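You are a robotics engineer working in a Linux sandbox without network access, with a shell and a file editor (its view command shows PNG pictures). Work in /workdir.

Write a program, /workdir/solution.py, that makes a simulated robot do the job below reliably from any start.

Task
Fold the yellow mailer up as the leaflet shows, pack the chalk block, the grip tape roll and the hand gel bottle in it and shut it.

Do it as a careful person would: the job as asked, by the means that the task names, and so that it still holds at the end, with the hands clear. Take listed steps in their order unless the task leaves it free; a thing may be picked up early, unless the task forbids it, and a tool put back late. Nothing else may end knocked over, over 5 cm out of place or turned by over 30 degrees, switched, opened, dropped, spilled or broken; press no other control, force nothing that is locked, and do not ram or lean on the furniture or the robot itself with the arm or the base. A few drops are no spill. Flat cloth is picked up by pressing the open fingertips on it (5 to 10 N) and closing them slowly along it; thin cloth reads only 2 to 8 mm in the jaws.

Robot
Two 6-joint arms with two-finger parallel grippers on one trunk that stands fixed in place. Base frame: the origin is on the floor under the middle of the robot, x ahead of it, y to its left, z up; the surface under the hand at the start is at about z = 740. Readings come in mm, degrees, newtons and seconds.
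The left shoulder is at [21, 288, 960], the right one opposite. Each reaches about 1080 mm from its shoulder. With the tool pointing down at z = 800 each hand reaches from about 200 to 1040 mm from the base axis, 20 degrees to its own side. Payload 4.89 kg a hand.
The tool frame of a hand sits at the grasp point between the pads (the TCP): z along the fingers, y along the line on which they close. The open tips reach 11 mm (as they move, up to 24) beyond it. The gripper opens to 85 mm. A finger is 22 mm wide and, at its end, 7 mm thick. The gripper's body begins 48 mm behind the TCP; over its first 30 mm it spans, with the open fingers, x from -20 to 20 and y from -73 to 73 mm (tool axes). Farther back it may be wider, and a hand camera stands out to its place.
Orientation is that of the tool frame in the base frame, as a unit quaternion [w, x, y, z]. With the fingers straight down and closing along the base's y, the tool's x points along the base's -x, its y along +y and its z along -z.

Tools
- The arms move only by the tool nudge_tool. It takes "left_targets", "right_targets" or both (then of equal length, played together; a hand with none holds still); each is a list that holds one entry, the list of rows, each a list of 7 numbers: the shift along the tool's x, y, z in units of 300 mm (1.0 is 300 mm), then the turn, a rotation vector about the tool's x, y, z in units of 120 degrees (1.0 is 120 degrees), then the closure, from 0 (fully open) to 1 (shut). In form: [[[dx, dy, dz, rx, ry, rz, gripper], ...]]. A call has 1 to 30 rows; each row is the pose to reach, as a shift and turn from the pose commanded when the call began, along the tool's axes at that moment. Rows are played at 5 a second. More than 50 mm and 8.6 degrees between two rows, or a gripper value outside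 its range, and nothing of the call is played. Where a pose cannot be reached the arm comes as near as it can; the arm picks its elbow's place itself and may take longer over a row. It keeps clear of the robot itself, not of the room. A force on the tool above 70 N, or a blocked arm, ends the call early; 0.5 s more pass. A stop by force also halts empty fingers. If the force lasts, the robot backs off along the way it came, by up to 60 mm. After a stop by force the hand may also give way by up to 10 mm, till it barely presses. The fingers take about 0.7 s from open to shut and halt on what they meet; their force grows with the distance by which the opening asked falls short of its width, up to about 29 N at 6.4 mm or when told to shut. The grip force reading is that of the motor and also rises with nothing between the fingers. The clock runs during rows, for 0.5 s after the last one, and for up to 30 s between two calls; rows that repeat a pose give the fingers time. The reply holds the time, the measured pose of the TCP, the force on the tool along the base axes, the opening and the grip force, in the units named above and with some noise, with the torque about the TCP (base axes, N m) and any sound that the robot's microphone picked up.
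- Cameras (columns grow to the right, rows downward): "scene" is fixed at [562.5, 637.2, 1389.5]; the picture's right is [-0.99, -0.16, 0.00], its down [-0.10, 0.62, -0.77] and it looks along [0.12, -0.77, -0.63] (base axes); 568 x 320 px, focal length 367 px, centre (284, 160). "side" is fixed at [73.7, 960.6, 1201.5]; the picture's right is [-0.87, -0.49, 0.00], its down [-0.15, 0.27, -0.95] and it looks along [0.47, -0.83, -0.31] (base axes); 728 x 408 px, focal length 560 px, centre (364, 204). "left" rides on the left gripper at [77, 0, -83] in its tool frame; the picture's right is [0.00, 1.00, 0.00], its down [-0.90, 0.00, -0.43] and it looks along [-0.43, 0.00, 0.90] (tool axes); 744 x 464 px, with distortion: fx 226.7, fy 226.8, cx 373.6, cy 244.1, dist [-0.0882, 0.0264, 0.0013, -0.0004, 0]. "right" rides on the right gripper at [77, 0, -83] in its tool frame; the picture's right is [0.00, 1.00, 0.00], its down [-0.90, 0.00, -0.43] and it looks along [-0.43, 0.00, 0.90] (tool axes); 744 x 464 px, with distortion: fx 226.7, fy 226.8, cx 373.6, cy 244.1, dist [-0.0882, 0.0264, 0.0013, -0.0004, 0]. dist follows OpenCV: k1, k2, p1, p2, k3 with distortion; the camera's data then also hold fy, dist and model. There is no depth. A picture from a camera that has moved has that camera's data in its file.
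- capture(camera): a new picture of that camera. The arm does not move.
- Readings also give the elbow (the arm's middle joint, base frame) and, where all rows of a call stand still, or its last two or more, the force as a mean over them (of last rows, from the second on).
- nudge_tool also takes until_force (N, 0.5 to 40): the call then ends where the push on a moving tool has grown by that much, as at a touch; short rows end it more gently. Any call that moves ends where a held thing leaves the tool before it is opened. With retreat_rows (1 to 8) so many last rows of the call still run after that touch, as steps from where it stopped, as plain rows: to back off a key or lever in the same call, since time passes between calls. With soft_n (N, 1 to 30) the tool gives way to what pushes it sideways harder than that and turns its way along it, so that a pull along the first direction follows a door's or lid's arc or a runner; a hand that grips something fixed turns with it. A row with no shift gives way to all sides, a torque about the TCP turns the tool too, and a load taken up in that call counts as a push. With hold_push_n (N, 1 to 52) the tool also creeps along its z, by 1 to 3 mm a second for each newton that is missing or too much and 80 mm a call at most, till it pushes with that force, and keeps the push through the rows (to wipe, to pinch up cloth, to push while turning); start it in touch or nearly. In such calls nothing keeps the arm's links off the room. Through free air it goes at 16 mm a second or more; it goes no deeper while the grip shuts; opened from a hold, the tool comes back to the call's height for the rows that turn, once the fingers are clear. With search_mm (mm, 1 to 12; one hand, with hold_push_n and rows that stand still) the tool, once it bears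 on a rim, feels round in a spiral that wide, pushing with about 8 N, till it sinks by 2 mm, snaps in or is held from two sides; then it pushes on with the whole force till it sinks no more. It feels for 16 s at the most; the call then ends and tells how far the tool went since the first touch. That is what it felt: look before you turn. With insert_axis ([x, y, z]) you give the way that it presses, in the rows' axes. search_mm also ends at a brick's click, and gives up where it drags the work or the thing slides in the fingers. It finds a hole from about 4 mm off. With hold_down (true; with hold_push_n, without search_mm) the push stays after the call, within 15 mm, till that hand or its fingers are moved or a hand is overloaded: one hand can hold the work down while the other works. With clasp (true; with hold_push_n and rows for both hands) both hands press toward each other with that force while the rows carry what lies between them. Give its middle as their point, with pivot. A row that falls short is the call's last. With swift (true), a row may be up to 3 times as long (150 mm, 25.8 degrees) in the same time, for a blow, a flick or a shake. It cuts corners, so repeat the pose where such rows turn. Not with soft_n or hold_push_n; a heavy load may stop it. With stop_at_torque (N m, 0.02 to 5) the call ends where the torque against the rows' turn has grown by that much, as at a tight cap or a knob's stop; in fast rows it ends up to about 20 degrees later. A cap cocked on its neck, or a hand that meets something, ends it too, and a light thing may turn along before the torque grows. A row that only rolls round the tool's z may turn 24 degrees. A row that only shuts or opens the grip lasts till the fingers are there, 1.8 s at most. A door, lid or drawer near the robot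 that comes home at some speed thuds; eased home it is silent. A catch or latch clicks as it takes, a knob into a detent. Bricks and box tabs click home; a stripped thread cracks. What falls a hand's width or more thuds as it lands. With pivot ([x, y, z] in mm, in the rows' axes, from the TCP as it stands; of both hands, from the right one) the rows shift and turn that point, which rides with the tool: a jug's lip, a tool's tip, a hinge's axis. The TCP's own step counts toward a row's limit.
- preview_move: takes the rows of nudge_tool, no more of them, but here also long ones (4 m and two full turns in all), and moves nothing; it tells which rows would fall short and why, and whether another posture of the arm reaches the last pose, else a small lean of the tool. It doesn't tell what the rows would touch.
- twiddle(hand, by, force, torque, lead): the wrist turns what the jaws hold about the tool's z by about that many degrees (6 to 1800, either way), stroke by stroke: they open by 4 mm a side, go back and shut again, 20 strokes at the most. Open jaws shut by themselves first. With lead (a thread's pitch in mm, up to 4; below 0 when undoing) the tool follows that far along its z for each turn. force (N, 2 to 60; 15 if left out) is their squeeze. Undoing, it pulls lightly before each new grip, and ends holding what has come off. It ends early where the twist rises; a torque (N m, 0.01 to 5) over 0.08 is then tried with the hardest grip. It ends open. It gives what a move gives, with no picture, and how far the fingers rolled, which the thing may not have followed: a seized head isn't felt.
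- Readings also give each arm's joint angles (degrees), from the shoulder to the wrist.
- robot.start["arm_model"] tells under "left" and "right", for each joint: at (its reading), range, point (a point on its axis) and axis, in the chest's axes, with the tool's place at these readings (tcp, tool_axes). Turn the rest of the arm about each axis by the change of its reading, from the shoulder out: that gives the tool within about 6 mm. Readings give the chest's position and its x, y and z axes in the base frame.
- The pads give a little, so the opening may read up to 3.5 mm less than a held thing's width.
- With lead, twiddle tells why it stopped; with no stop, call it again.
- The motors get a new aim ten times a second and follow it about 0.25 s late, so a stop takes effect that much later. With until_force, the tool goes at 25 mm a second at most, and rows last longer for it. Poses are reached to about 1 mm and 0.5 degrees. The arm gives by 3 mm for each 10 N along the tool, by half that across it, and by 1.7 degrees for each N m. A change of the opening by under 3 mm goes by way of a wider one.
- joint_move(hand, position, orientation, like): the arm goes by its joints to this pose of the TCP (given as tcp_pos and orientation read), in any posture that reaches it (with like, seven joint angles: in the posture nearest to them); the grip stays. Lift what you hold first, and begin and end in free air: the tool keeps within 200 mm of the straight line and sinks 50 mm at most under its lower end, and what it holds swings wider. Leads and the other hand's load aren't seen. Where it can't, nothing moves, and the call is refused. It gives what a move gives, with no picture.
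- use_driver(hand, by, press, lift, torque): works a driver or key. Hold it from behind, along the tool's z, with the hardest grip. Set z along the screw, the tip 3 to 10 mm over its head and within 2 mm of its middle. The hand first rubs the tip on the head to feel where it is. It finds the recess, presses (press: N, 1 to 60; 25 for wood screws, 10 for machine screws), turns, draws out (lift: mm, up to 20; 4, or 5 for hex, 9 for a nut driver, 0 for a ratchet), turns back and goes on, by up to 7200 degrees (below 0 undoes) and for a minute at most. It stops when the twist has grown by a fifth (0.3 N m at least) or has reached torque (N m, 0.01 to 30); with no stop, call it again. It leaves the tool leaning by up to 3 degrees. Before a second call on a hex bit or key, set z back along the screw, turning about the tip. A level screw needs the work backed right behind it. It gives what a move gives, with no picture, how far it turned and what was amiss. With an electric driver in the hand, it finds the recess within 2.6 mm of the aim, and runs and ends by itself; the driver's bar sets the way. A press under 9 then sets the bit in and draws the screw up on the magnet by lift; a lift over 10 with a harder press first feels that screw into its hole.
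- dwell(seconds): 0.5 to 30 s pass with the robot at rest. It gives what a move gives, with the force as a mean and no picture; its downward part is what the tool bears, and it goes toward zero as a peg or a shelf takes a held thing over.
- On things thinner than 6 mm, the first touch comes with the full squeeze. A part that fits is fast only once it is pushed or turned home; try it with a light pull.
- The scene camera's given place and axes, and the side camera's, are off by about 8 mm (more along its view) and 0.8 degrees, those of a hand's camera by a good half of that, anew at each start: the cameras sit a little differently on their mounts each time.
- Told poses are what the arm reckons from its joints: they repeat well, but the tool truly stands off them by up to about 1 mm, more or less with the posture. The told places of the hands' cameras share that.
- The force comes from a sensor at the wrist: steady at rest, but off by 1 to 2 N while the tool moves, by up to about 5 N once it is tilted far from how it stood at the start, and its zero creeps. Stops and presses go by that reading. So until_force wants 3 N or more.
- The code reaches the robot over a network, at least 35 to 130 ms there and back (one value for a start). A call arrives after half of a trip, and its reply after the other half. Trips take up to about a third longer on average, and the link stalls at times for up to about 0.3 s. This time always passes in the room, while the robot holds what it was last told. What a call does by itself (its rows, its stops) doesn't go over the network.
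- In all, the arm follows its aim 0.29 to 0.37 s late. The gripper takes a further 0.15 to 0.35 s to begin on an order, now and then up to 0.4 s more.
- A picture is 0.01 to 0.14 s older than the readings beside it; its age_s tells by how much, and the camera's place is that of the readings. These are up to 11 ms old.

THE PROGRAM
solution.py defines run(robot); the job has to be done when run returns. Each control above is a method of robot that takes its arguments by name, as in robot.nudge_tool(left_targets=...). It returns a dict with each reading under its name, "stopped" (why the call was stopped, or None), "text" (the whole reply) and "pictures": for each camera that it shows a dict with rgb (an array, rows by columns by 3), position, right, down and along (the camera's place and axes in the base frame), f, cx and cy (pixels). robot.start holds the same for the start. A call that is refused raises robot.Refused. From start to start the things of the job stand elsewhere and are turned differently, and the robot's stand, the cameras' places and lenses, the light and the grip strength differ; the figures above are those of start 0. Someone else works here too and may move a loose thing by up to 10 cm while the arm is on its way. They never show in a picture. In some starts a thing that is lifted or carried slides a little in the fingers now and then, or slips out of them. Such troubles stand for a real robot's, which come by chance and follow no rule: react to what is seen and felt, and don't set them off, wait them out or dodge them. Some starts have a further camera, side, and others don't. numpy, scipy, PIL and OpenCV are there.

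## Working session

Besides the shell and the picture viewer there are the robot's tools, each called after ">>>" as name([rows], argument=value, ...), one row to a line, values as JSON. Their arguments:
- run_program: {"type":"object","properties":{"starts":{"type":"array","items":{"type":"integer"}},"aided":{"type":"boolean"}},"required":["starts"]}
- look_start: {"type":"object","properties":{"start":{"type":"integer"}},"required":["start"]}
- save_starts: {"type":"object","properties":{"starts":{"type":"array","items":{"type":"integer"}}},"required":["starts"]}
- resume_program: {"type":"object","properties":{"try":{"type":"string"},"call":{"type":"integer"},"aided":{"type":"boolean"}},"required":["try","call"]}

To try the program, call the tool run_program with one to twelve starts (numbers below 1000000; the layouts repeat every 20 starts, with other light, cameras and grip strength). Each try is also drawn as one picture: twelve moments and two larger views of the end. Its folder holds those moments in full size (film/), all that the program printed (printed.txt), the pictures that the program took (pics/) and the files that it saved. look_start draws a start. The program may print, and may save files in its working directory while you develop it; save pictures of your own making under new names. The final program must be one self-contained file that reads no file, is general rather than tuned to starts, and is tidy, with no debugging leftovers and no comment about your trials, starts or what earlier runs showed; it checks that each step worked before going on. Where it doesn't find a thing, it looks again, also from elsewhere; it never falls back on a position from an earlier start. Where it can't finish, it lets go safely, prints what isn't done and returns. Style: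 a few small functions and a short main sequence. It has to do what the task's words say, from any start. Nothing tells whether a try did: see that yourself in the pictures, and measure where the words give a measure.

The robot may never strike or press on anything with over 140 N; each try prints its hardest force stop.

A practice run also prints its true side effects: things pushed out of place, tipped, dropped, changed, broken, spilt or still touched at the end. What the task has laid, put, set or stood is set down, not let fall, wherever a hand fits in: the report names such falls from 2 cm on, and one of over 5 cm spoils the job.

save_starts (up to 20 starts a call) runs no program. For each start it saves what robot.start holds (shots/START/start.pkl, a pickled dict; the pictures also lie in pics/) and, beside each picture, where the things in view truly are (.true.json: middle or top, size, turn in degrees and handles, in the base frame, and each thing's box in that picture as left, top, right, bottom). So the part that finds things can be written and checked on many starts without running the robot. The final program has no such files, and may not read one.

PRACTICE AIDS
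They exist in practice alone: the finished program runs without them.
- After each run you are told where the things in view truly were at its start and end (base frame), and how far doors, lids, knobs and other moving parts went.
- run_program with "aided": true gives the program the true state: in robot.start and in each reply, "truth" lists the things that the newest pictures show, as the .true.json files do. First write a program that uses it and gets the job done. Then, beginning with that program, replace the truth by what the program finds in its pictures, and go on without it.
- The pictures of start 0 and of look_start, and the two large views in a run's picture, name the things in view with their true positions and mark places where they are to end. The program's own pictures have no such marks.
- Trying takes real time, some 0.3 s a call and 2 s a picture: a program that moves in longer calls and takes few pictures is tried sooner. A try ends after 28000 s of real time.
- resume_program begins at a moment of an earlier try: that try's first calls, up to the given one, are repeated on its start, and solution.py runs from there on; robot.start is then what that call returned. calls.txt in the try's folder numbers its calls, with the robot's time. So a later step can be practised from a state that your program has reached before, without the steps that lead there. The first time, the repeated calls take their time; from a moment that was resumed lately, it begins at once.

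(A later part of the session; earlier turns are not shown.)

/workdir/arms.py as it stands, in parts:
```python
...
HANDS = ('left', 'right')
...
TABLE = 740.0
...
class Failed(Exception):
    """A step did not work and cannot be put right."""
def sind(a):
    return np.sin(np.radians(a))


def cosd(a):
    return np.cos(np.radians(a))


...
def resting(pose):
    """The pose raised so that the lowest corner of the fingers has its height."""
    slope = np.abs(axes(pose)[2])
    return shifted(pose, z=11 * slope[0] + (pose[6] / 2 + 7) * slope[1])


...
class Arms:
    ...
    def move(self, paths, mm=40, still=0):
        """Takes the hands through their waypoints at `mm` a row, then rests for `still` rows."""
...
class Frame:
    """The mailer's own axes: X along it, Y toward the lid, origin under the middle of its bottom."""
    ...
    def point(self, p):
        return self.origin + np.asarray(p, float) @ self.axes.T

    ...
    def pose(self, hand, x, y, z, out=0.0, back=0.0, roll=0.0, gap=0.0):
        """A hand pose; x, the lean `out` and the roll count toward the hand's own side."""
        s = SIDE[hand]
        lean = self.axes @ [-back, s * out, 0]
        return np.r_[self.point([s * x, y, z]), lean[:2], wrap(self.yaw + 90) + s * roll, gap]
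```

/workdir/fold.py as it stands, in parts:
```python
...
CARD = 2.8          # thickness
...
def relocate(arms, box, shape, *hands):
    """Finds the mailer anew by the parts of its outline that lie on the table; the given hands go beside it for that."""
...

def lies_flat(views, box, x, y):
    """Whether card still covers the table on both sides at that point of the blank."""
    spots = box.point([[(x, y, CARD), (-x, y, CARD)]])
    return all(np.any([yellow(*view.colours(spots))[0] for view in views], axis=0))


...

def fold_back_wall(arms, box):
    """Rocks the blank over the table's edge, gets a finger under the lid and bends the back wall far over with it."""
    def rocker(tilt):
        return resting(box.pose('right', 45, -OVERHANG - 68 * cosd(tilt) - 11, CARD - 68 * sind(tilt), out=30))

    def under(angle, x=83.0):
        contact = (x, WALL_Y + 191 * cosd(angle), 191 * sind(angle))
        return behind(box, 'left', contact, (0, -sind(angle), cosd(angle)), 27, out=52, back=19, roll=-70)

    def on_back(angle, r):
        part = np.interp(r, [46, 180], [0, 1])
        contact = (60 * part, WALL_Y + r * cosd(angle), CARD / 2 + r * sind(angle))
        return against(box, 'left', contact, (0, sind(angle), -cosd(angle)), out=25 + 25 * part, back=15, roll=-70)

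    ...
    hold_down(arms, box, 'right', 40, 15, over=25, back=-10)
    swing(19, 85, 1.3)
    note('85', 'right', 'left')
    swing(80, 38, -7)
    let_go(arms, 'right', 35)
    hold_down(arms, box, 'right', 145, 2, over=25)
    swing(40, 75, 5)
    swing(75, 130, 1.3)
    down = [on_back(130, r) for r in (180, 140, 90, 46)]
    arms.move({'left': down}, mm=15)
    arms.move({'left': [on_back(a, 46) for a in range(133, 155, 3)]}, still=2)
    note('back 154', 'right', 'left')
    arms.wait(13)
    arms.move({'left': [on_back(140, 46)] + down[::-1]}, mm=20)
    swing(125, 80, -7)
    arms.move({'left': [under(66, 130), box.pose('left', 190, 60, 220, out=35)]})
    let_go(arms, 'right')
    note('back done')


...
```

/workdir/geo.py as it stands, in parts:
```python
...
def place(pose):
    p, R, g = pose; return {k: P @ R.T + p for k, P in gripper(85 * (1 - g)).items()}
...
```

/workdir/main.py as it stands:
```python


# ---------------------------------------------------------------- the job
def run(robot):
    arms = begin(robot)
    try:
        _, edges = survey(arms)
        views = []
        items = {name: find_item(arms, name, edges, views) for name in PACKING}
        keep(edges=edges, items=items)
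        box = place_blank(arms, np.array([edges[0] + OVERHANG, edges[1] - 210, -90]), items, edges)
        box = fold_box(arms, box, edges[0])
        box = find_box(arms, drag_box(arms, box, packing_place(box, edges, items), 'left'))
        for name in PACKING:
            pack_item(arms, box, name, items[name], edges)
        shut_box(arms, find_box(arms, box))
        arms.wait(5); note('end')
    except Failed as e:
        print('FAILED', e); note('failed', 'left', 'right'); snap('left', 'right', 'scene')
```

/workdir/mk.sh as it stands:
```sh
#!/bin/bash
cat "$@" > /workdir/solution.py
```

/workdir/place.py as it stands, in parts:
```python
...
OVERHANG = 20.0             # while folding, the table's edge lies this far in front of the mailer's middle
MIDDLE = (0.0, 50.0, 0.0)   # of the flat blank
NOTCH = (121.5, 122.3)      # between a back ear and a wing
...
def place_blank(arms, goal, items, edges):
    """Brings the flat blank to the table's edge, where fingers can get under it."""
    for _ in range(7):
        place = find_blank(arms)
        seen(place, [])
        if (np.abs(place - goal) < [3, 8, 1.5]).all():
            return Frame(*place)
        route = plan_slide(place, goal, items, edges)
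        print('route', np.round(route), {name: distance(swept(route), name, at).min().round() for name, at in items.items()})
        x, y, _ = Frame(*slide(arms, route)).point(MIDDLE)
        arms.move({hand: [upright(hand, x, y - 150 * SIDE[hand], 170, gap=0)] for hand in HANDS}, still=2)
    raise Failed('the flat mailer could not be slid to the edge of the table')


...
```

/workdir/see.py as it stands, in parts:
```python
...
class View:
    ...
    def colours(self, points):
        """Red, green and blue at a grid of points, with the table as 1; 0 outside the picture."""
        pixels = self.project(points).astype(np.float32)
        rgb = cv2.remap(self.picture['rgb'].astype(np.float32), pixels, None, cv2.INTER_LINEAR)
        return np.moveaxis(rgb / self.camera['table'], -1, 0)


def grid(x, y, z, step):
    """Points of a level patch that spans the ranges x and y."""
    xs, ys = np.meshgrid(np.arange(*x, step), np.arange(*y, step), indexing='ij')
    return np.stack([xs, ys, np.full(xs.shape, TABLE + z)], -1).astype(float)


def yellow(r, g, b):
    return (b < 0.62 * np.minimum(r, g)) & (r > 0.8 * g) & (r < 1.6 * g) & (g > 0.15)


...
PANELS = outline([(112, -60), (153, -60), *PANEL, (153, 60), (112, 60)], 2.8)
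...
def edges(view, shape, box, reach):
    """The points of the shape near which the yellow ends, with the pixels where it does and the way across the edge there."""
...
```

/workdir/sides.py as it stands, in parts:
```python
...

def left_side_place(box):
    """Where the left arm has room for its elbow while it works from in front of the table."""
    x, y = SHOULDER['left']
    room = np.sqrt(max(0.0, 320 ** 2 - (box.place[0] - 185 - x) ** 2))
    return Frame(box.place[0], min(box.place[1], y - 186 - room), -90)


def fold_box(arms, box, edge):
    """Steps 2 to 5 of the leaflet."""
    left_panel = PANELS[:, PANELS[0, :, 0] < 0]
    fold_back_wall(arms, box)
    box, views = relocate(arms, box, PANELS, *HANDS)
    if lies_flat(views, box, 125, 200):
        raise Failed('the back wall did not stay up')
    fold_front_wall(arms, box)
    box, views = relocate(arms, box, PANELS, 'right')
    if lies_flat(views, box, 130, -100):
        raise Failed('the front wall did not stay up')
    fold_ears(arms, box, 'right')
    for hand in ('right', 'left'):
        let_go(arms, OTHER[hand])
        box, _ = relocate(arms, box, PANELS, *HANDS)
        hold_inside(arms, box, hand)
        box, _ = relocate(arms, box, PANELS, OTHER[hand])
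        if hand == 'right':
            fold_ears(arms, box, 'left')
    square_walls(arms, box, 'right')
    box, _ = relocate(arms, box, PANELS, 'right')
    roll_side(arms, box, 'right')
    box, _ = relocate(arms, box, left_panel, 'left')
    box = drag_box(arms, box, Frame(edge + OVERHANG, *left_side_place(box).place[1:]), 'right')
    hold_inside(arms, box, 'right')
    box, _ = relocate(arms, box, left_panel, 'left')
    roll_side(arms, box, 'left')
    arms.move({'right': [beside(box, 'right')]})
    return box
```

```bash
cd /workdir; cat lg lgl sheet; ls runs | tail -12; cat runs/036_start18/log.txt; cat runs/036_start5/log.txt
```

```text
#!/bin/bash
cd /workdir; date +%H:%M; d=$(ls -d runs/* | tail -1); echo $d; cut -c1-${1:-300} $d/log.txt
#!/bin/bash
/workdir/lg 500 | sed -E 's/ (lfear|rfear|lbear|rbear|liwall|riwall|lowall|rowall|lwtop|rwtop)=-?[0-9]+//g' | cut -c1-${1:-230}
#!/usr/bin/env python3
import sys,glob,cv2,numpy as np
# sheet pattern cols width [x0 y0 x1 y1]
d=sorted(glob.glob('/workdir/runs/*'))[-1]
pat=sys.argv[1]; fs=sorted(glob.glob(pat if '/' in pat else d+'/pics/*'+pat+'.png')); cols=int(sys.argv[2]); w=int(sys.argv[3])
ims=[]
for f in fs:
    im=cv2.imread(f)
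    if len(sys.argv)>4: x0,y0,x1,y1=map(int,sys.argv[4:8]); im=im[y0:y1,x0:x1]
    im=cv2.resize(im,(w,int(w*im.shape[0]/im.shape[1])),interpolation=cv2.INTER_AREA if w<im.shape[1] else cv2.INTER_CUBIC); cv2.putText(im,f.split('/')[-1][:-4],(4,14),0,.45,(0,0,255)); ims.append(im)
h=max(i.shape[0] for i in ims); ims=[np.pad(i,((0,h-i.shape[0]),(0,0),(0,0))) for i in ims]
while len(ims)%cols: ims.append(ims[0]*0)
cv2.imwrite('/workdir/tmp/sheet.png',np.vstack([np.hstack(ims[i:i+cols]) for i in range(0,len(ims),cols)]))
035_start0
035_start10
035_start12
035_start3
035_start7
035_start8
036_start0
036_start10
036_start17
036_start18
036_start5
036_start8
calibrated [629.6  55.2 -94.8] 1553 {'left': array([-0.1,  2. , -0.2, -0.1,  0.1,  0.2]), 'right': array([-2. , -0.2, -8.9,  0.3,  0.3, -0.6])}
#19 seen [629.   55.1 -94.8] 0 [-0.  -0.9  0.2]
route [[629.  55. -95.]
 [557.  61. -95.]
 [557.  61. -95.]
 [457.  37. -90.]] {'hand gel bottle': np.float64(42.0), 'chalk block': np.float64(93.0), 'grip tape roll': np.float64(34.0)}
at the notches [ 1.  -0.4  0.1] 125
#28 seen [456.6  40.1 -89.8] 0 [-0.4  0.1  0.2]
#31 under t40 | r [ 45 -98 -10] d[ 0.1 -0.8 -0.1] F[-0.7 -0.6 -1.1] g0 | l [-68 239  35] d[ 0.  -0.4 -0.6] F[ 1.1 -0.7  4.6] g0 |  [456.0, 40.0, 746.0] -90.0
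#35 held t47 | r [40 16  5] d[ 0.1  1.7 10.4] F[-1.   0.5 22.9] g0 | bwall=11 lid=8 [455.0, 40.0, 741.0] -91.0
#37 85 t59 | r [41 16  5] d[ 0.3  1.6 10.4] F[-0.9 -0.3 23.2] g0 | l [-60  82 171] d[-0.3 -0.2 -0.2] F[1.7 0.4 4.4] g0 | bwall=79 lid=10 [455.0, 40.0, 741.0] -91.0
#42 held t68 | r [145   2   4] d[-0.2  2.6 10.5] F[-2.4  1.  27.1] g0 | bwall=35 lid=1 rwtop=2 [453.0, 39.0, 742.0] -91.0
#47 back 154 t88 | r [145   2   4] d[-0.1  2.2 10.5] F[-2.3  0.9 25.8] g0 | l [-1 23 32] d[-0.8  2.7  4.4] F[ 1.2  6.2 13.5] g0 | bwall=141 lbear=-8 lid=1 rbear=-8 rwtop=2 [451.0, 39.0, 741.0] -90.0
#52 back done t112 | bwall=84 lid=1 rbear=-5 rwtop=1 [450.0, 39.0, 742.0] -90.0
#55 seen [449.7  39.8 -89.8] 174 [-0.3  0.8  0.2]
FAILED the back wall did not stay up
#55 failed t113 | l [-166   -8  125] d[-0.7 -0.2  0. ] F[ 1.3 -0.6  2. ] g0 | r [165  -8 125] d[ 0.5 -0.2  0.4] F[-0.3 -0.3 -1.5] g0 | lbear=-5 rbear=-5 rwtop=1 [450.0, 39.0, 742.0] -90.0
calibrated [735.9 240.1 -84.3] 1482 {'left': array([ 5.8,  2. , -8.4,  0. ,  0.6, -0.2]), 'right': array([-0.8,  1.4, -2.7, -0.3, -0.4, -0.5])}
#19 seen [735.5 240.3 -84.4] 0 [-0.5  0.3 -0.4]
route [[735. 240. -84.]
 [566. 254. -84.]
 [566. 254. -84.]
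 [555. 239. -90.]] {'hand gel bottle': np.float64(41.0), 'chalk block': np.float64(73.0), 'grip tape roll': np.float64(122.0)}
at the notches [ 0.6 -0.3  0.1] 171
#28 seen [558.6 223.9 -89.7] 0 [-0.4 -0.1  0.3]
route [[559. 224. -90.]
 [555. 239. -90.]] {'hand gel bottle': np.float64(110.0), 'chalk block': np.float64(69.0), 'grip tape roll': np.float64(180.0)}
at the notches [ 0.4 -0.1 -0.1] 135
#36 seen [553.  232.9 -88.3] 0 [-0.  -0.1  0.7]
route [[553. 233. -88.]
 [555. 239. -90.]] {'hand gel bottle': np.float64(123.0), 'chalk block': np.float64(78.0), 'grip tape roll': np.float64(187.0)}
at the notches [ 0.6 -0.3 -0. ] 138
#44 seen [553.1 233.  -88.3] 0 [0.1 0.  0.7]
route [[553. 233. -88.]
 [555. 239. -90.]] {'hand gel bottle': np.float64(123.0), 'chalk block': np.float64(79.0), 'grip tape roll': np.float64(187.0)}
at the notches [ 0.4 -0.3 -0. ] 136
#52 seen [553.1 233.1 -88.3] 0 [0.1 0.1 0.7]
route [[553. 233. -88.]
 [555. 239. -90.]] {'hand gel bottle': np.float64(123.0), 'chalk block': np.float64(79.0), 'grip tape roll': np.float64(187.0)}
at the notches [ 0.3 -0.4 -0. ] 136
#60 seen [553.1 233.  -88.3] 0 [ 0.1 -0.   0.7]
route [[553. 233. -88.]
 [555. 239. -90.]] {'hand gel bottle': np.float64(123.0), 'chalk block': np.float64(78.0), 'grip tape roll': np.float64(187.0)}
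at the notches [ 0.4 -0.5 -0. ] 128
#68 seen [553.1 233.  -88.3] 0 [0.1 0.  0.7]
route [[553. 233. -88.]
 [555. 239. -90.]] {'hand gel bottle': np.float64(123.0), 'chalk block': np.float64(79.0), 'grip tape roll': np.float64(187.0)}
at the notches [ 0.5 -0.3  0. ] 136
FAILED the flat mailer could not be slid to the edge of the table
#74 failed t91 | l [-155   57  170] d[-0.4 -0.1  0.1] F[-0.3 -0.9  0.3] g0 | r [146  48 170] d[ 0.4 -0.3  0.1] F[ 0.1 -0.5  0.6] g0 |  [553.0, 233.0, 742.0] -89.0
```

```bash
cd /workdir && for s in 0 10 17 8; do echo == $s; grep -v -E "^ \[|route|calibrated|notches" runs/036_start$s/log.txt | cut -c1-260; done
```

```text
== 0
#15 seen [641.  -11.5  57.3] 0 [-0.   0.5  0.3]
#24 seen [586.8   6.7  -2.2] 0 [-0.2  0.7 -0.2]
#34 seen [398.3  21.7 -86.6] 0 [-0.7  0.7 -0.6]
#42 seen [400.7  31.8 -88.3] 0 [-0.3  0.8 -0.3]
#50 seen [400.9  32.4 -88.4] 0 [-0.1  0.4 -0.4]
#58 seen [401.1  33.3 -88.6] 0 [-0.9  0.3 -0.6]
#61 under t97 | r [ 45 -97 -10] d[-0.5 -0.2  0.2] F[ 0.   1.3 -0.4] g0 | l [-67 239  36] d[ 0.6  0.1 -0.1] F[-2.  -1.6 -1.7] g0 |  [401.0, 33.0, 745.0] -89.0
#65 held t104 | r [40 16  5] d[0.1 0.9 9.8] F[ 1.1  1.  25.9] g0 | bwall=11 lid=8 [400.0, 32.0, 741.0] -90.0
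#67 85 t116 | r [40 16  5] d[0.1 0.9 9.8] F[ 1.1  0.9 26. ] g0 | l [-59  82 171] d[ 0.   0.1 -0.4] F[-1.9  0.2 -1.8] g0 | bwall=79 lid=10 [400.0, 32.0, 741.0] -90.0
#72 held t126 | r [145   2   3] d[-0.6  2.4  9.8] F[-0.   2.5 28. ] g0 | bwall=36 lid=1 rwtop=1 [399.0, 31.0, 742.0] -90.0
#77 back 154 t146 | r [145   2   3] d[-0.6  2.1  9.8] F[ 0.3  2.2 28. ] g0 | l [ 0 24 32] d[-0.3  3.   4.6] F[-2.2  5.6 11.7] g0 | bwall=141 lbear=-8 lid=1 rbear=-8 rwtop=2 [397.0, 31.0, 741.0] -89.0
#82 back done t171 | bwall=85 lid=1 rbear=-6 rwtop=1 [396.0, 31.0, 742.0] -89.0
#85 seen [395.2  31.  -89.2] 192 [-0.8 -0.  -0.2]
FAILED the back wall did not stay up
#85 failed t173 | l [-167  -11  125] d[0.  0.2 0.1] F[-1.8 -1.5 -0.5] g0 | r [163  -7 125] d[ 0.4 -0.1  0.2] F[ 0.2  0.5 -0.1] g0 | lbear=-6 rbear=-6 rwtop=1 [396.0, 31.0, 742.0] -89.0
== 10
#15 seen [ 561.2  188.3 -111.8] 0 [ 1.2 -0.7  0.2]
#24 seen [406.4 236.2 -90.2] 0 [ 0.4  0.2 -0.2]
#27 under t37 | r [ 44 -96 -10] d[-0.6  0.8  0.1] F[ 0.3 -0.6  0.3] g0 | l [-67 240  36] d[0.6 0.4 0. ] F[-0.6 -0.4  1.2] g0 |  [405.0, 236.0, 746.0] -90.0
#31 held t44 | r [40 17  5] d[-1.6  1.3 10.1] F[ 0.4 -2.  21.4] g0 | bwall=11 lid=9 [404.0, 236.0, 741.0] -91.0
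#33 85 t56 | r [40 17  5] d[-1.5  1.3 10.1] F[ 0.5 -2.4 21.2] g0 | l [-59  83 171] d[ 0.2  0.6 -0.2] F[-0.5  0.8  0.2] g0 | bwall=78 lid=10 tflap=1 [404.0, 236.0, 741.0] -91.0
#38 held t66 | r [145   3   3] d[-1.8  2.7 10.1] F[-0.2  0.2 23.4] g0 | bwall=35 lid=1 rwtop=1 tflap=1 [403.0, 235.0, 742.0] -91.0
#43 back 154 t86 | r [144   2   3] d[-1.8  2.3 10.1] F[-0.6  0.6 23.4] g0 | l [ 0 22 31] d[-0.1  1.7  3.4] F[ 1.6  3.9 10.3] g0 | bwall=139 lbear=-5 lid=1 rbear=-5 rwtop=1 [398.0, 235.0, 741.0] -89.0
#48 back done t110 | bwall=82 lid=1 rwtop=1 tflap=1 [395.0, 234.0, 742.0] -89.0
#51 seen [395.1 233.8 -88.7] 186 [ 0.1 -0.2  0.3]
FAILED the back wall did not stay up
#51 failed t112 | l [-168    1  125] d[-0.2  0.3  0. ] F[-0.7  0.2  0.1] g0 | r [162  -8 125] d[-0.1  0.5 -0.1] F[ 0.3 -0.6 -0.5] g0 | rwtop=1 [395.0, 234.0, 742.0] -89.0
== 17
#15 seen [730.7  26.9 -77.7] 0 [-1.3 -1.1  0.3]
#24 seen [606.4  85.5 -89.6] 0 [-0.6 -0.5  0.4]
#27 under t36 | r [ 45 -97 -10] d[0.5 0.2 0.1] F[ 0.4 -1.4 -0.5] g0 | l [-68 239  36] d[-0.1  0.1 -0. ] F[-2.  -0.4  0.7] g0 |  [606.0, 86.0, 746.0] -90.0
#31 held t43 | r [40 16  5] d[-0.3  1.5  9.9] F[ 1.  -1.2 18.8] g0 | bwall=11 lid=8 [605.0, 85.0, 741.0] -90.0
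#33 85 t55 | r [40 16  5] d[-0.3  1.5  9.9] F[ 1.  -1.4 18.6] g0 | l [-60  82 172] d[-0.4 -0.   0.1] F[-2.   1.1  0.7] g0 | bwall=79 lid=10 [606.0, 85.0, 741.0] -90.0
#38 held t64 | r [145   2   3] d[-1.1  3.  10.1] F[-0.5  2.4 20.2] g0 | bwall=36 lid=1 rwtop=1 [605.0, 85.0, 742.0] -91.0
#43 back 154 t84 | r [145   2   3] d[-1.1  2.2 10.2] F[-0.8  1.3 19.7] g0 | l [ 0 23 33] d[-0.1  2.4  4.7] F[-0.3  5.2 12.2] g0 | bwall=140 lbear=-7 lid=1 rbear=-7 rwtop=1 [602.0, 85.0, 741.0] -90.0
#48 back done t108 | bwall=84 lid=1 rwtop=1 [600.0, 84.0, 742.0] -89.0
#51 seen [599.1  84.4 -88.7] 179 [-0.9  0.4  0.3]
FAILED the back wall did not stay up
#51 failed t110 | l [-166   -5  125] d[0.1 0.1 0.2] F[-0.4  0.2 -0.2] g0 | r [164 -10 125] d[ 0.1 -0.   0.4] F[ 0.7 -0.5 -0.6] g0 | rwtop=1 [600.0, 84.0, 742.0] -89.0
== 8
#15 seen [533.3 142.5 -99.7] 0 [ 0.3  1.5 -0.7]
#23 seen [453.2 189.8 -90.6] 0 [ 0.2  1.8 -0.6]
#26 under t33 | r [ 45 -97 -10] d[-0.3  0.3  0. ] F[0.5 1.1 0. ] g0 | l [-67 239  36] d[0.9 0.1 0. ] F[ 2.2 -2.9  1.3] g0 |  [451.0, 188.0, 745.0] -91.0
#30 held t40 | r [40 17  5] d[-0.8  1.7  9.9] F[ 1.4  0.9 21. ] g0 | bwall=11 lid=8 [451.0, 188.0, 741.0] -91.0
#32 85 t52 | r [40 17  5] d[-0.9  1.7  9.9] F[ 1.3  1.  21.1] g0 | l [-59  82 172] d[ 0.2 -0.2  0. ] F[ 2.  -1.5  0.9] g0 | bwall=78 lid=11 tflap=1 [451.0, 188.0, 741.0] -91.0
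#37 held t62 | r [145   2   3] d[-0.8  2.5 10.2] F[-0.5  2.  22.5] g0 | bwall=35 lid=1 rwtop=1 tflap=1 [450.0, 187.0, 742.0] -91.0
#42 back 154 t82 | r [145   2   3] d[-0.8  2.1 10.1] F[-1.3  1.2 22.8] g0 | l [ 0 22 31] d[-0.1  1.7  3.3] F[2.6 2.6 9.5] g0 | bwall=138 lbear=-4 lid=1 rbear=-4 rlwing=-1 rwtop=1 [444.0, 187.0, 741.0] -89.0
#47 back done t106 | bwall=81 lid=1 rbear=-1 rlwing=-1 rwtop=1 tflap=1 [440.0, 186.0, 742.0] -88.0
#50 seen [440.  186.9 -88.3] 176 [-0.   0.9 -0.3]
FAILED the back wall did not stay up
#50 failed t108 | l [-168    5  125] d[-0.4  0.5 -0.3] F[ 1.2 -1.3  0.2] g0 | r [162  -8 125] d[ 0.2 -0.2  0.1] F[-0.3  0.7 -0.1] g0 | lbear=-1 rbear=-1 rlwing=-1 rwtop=1 [440.0, 186.0, 742.0] -88.0
```

```bash
cd /workdir && python3 - <<'E'
import re
def sub(f,a,b):
    s=open(f).read(); assert s.count(a)==1,(f,a,s.count(a)); open(f,'w').write(s.replace(a,b))
sub('fold.py','''def lies_flat(views, box, x, y):
    """Whether card still covers the table on both sides at that point of the blank."""
    spots = box.point([[(x, y, CARD), (-x, y, CARD)]])
    return all(np.any([yellow(*view.colours(spots))[0] for view in views], axis=0))
''','''def card_at(view, box, x, y, z=CARD):
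    """Whether the view shows card at that point of the mailer's frame."""
    return yellow(*view.colours(box.point(grid((x - 3, x + 4), (y - 3, y + 4), z - TABLE, 2)))).mean() > 0.5


def push_square(arms, box, edge):
    """Pushes the blank back to its place at the table's edge, by the front edges of its side panels."""
    goal = Frame(edge + OVERHANG, box.place[1], -90)
    keys = (box, -85, 60), (box, -85, -8), (goal, -74, -8), (goal, -68.4, -8), (goal, -68.4, -8), (goal, -82, -8), (goal, -82, 60)
    arms.move({hand: [frame.pose(hand, 187, y, z, back=15) for frame, y, z in keys] for hand in HANDS}, mm=15)
    return goal
''')
sub('fold.py','''def fold_back_wall(arms, box):''','''def fold_back_wall(arms, box, edge):''')
sub('fold.py','''        return resting(box.pose('right', 45, -OVERHANG - 68 * cosd(tilt) - 11, CARD - 68 * sind(tilt), out=30))
''','''        lever = 88 - (box.place[0] - edge)
        return resting(box.pose('right', 45, lever * (1 - cosd(tilt)) - 99, CARD - lever * sind(tilt), out=30))
''')
sub('fold.py','''    down = [on_back(130, r) for r in (180, 140, 90, 46)]
    arms.move({'left': down}, mm=15)
    arms.move({'left': [on_back(a, 46) for a in range(133, 155, 3)]}, still=2)
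''','''    down = [on_back(130, r) for r in (180, 140, 90, 53)]
    arms.move({'left': down}, mm=15)
    arms.move({'left': [on_back(a, -34 / cosd(a)) for a in range(132, 157, 3)]}, still=2)
''')
sub('fold.py',"[on_back(140, 46)] + down","[on_back(140, 45)] + down")
sub('sides.py','''    fold_back_wall(arms, box)
    box, views = relocate(arms, box, PANELS, *HANDS)
    if lies_flat(views, box, 125, 200):
        raise Failed('the back wall did not stay up')
''','''    fold_back_wall(arms, box, edge)
    box, views = relocate(arms, box, PANELS, *HANDS)
    if card_at(views[1], box, 120, 190):
        raise Failed('the back wall did not stay up')
    if box.place[0] < edge + OVERHANG - 3:
        box, _ = relocate(arms, push_square(arms, box, edge), PANELS, *HANDS)
''')
sub('sides.py',"if lies_flat(views, box, 130, -100):","if card_at(views[1], box, 130, -95):")
sub('sides.py','''def left_side_place(box):''','''def left_side_place(edges):''')
sub('sides.py','''    room = np.sqrt(max(0.0, 320 ** 2 - (box.place[0] - 185 - x) ** 2))
    return Frame(box.place[0], min(box.place[1], y - 186 - room), -90)''','''    room = np.sqrt(max(0.0, 320 ** 2 - (edges[0] + OVERHANG - 185 - x) ** 2))
    return Frame(edges[0] + OVERHANG, min(edges[1] - ASIDE, y - 186 - room), -90)''')
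sub('sides.py',"def fold_box(arms, box, edge):\n    \"\"\"Steps 2 to 5 of the leaflet.\"\"\"\n    left_panel = PANELS[:, PANELS[0, :, 0] < 0]","def fold_box(arms, box, edges):\n    \"\"\"Steps 2 to 5 of the leaflet.\"\"\"\n    edge, left_panel = edges[0], PANELS[:, PANELS[0, :, 0] < 0]")
sub('sides.py',"Frame(edge + OVERHANG, *left_side_place(box).place[1:])","left_side_place(edges)")
sub('place.py',"MIDDLE = (0.0","ASIDE = 214.0               # and its left edge this far beside it\nMIDDLE = (0.0")
sub('place.py',"[3, 8, 1.5]","[5, 9, 2.5]")
sub('main.py',"edges[1] - 210","edges[1] - ASIDE")
sub('main.py',"fold_box(arms, box, edges[0])","fold_box(arms, box, edges)")
E
cat tmp/m3.py; cat mock.py
```

```text
import sys; sys.path.insert(0,'/workdir')
exec(open('tmp/m2.py').read().split("if __name__")[0]+''.join(open(f).read() for f in ('fold.py','sides.py','pack.py','lid.py')))
import builtins
def note(t,*a): LAST[0]=t
LAST=['']
def seen(*a): pass
def G_item(n): return None
Arms.touch=lambda s,h,p,f: not s.play({h:steps(s.pose[h],p,20)})
relocate=lambda arms,box,shape,*hands: (arms.move({hand: [beside(box, hand)] for hand in hands}, still=2), (box,None))[1]
lies_flat=lambda *a: False
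fit_outline=lambda v,s,p,c=(): (p,np.zeros((999,3)))
class NoFail(Exception): pass
import re as _re
src=''.join(open(f).read() for f in ('fold.py','sides.py','pack.py','lid.py')); src=_re.sub(r'raise Failed\(.*\)','pass',src).replace('def relocate','def _rel').replace('def lies_flat','def _lf').replace('def holds','def _h'); exec(src)
holds=lambda *a: True
import mock
mock.print=lambda *a: builtins.print('     after',LAST[0],*a)
for i in map(int,sys.argv[1:]):
    T=truth(i); P=lambda n: np.array([*T[n]['centre'][:2],T[n]['yaw']]); items={n:P(n) for n in LOOKS}; box=Frame(E[i]+20,Lf[i]-210,-90.); edges=(E[i],Lf[i])
    find_item=lambda a,n,*k: items[n]
    m=Mock(i,every=6); arms=Arms(m); builtins.print('==',i,edges); print=lambda *a:None
    arms.move({hand: [upright(hand, box.place[0]+50, box.place[1] - 150 * SIDE[hand], 170, gap=0)] for hand in HANDS})
    box=fold_box(arms,box,E[i]); g=packing_place(box,edges,items); builtins.print('  left side at',box.place.round(),'pack at',g.place)
    box=find_box(arms,drag_box(arms,box,g,'left'))
    for n in PACKING: pack_item(arms,box,n,items[n],edges)
    shut_box(arms,find_box(arms,box)); builtins.print('  t',round(m.st['t']),m.n)
"""offline robot: records rows, checks IK and hand-hand distance"""
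import sys, numpy as np, pickle
from geo import *
class Mock:
    class Refused(Exception): pass
    def __init__(s, start=18, every=3):
        s.start = dict(pickle.load(open(f'/workdir/shots/{start}/start.pkl', 'rb'))); s.st = dict(s.start); s.n = 0; s.every = every
        s.p = {}; s.R = {}; s.q = {}; s.g = {}; s.rows = []
        for h in ('left', 'right'):
            w, x, y, z = s.st[h + '_orientation']; s.p[h] = np.array(s.st[h + '_tcp_pos']); s.R[h] = Rot.from_quat([x, y, z, w]).as_matrix(); s.q[h] = np.array(s.st[h + '_joint angles']); s.g[h] = 0
    def nudge_tool(s, **kw):
        s.n += 1; T = {h: kw[h + '_targets'][0] for h in ('left', 'right') if h + '_targets' in kw}
        p0 = dict(s.p); R0 = dict(s.R); N = len(list(T.values())[0]); worst = {}
        for i in range(N):
            for h, rows in T.items():
                r = np.array(rows[i]); p = p0[h] + R0[h] @ r[:3] * 300; R = R0[h] @ Rot.from_rotvec(np.radians(r[3:6] * 120)).as_matrix()
                if np.linalg.norm(p - s.p[h]) > 50 or np.degrees(Rot.from_matrix(s.R[h].T @ R).magnitude()) > 8.6: print('#%d row %d too long' % (s.n, i), np.linalg.norm(p - s.p[h]))
                s.p[h], s.R[h], s.g[h] = p, R, r[6]
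            if i % s.every == 0 or i == N - 1:
                pts = {}
                for h in ('left', 'right'):
                    if h in T:
                        s.q[h], e = ik(h, s.p[h], s.R[h], s.q[h])
                        if e > 1: worst[h] = max(worst.get(h, (0,)), (round(e), i, tuple(s.q[h].round())))
                    pts[h] = place((s.p[h], s.R[h], s.g[h])); pts[h].update(armpts(h, s.q[h]))
                d = cKDTree(np.vstack(list(pts['left'].values()))[::3]).query(np.vstack(list(pts['right'].values()))[::3])[0].min()
                if d < 35: worst['hands'] = min(worst.get('hands', (99,)), (round(d), i))
                for h in T:
                    w = s.p[h] - 242 * s.R[h][:, 2]
                    if np.hypot(*w[:2]) < 230 or s.q[h][3] > 150: worst[h + ' near'] = (w.round().tolist(), round(s.q[h][3]))
        if worst: print('#%d' % s.n, worst)
        s.st['t'] += N / 5 + 0.7
        for h in ('left', 'right'):
            x, y, z, w = Rot.from_matrix(s.R[h]).as_quat(); s.st.update({h + '_tcp_pos': s.p[h].tolist(), h + '_orientation': [w, x, y, z], h + '_grip_width': 85 * (1 - s.g[h])})
            s.st[h + '_wrist_force'] = [0, 0, 3. * max(0, 752 - (s.p[h] + 23.8 * s.R[h][:, 2])[2])]
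        s.st['text'] = ''; return dict(s.st)
    def dwell(s, seconds): s.st['t'] += seconds; return dict(s.st)
    def capture(s, camera): return {'text': ''}
```

```bash
cd /workdir && sed -i "s/^lies_flat=.*/card_at=lambda *a: False/; s/def lies_flat','def _lf'/def card_at','def _lf'/; s/fold_box(arms,box,E\[i\])/fold_box(arms,box,edges)/; s/(box,None))\[1\]/(box,[0,0]))[1]/; s/Lf\[i\]-210/Lf[i]-214/" tmp/m3.py && sed -i "s/    box=fold_box/    push_square(arms,Frame(box.place[0]-10,*box.place[1:]),E[i]); box=fold_box/" tmp/m3.py && timeout 500 python3 tmp/m3.py 10 8 2>&1 | cut -c1-170 | awk '{k=$2} k!=p||/==|  t /{print} {p=k}' | head -50; ./mk.sh $(cat parts.txt) dbg.py main.py
```

```text
== 10 (385, 447)
     after  #2 {'left near': ([389.0, 420.0, 989.0], 151)}
     after held #30 {'right near': ([121.0, 178.0, 936.0], 106)}
     after front 150 #32 {'right near': ([183.0, 123.0, 1071.0], 113)}
     after held #46 {'left near': ([379.0, 357.0, 1016.0], 151)}
     after ear #48 {'left near': ([372.0, 456.0, 1034.0], 151)}
     after front nudged #63 {'right near': ([185.0, 70.0, 921.0], 122)}
     after held #82 {'left near': ([185.0, 120.0, 921.0], 149)}
  left side at [405. -43. -90.] pack at [540 180 -90]
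     after wing released #136 {'left near': ([349.0, 380.0, 1119.0], 151)}
  t 507 172
== 8 (435, 397)
     after held #30 {'right near': ([171.0, 128.0, 936.0], 113)}
  left side at [455.  -7. -90.] pack at [560 180 -90]
     after wing released #136 {'left near': ([353.0, 310.0, 1077.0], 151)}
  t 507 172
```

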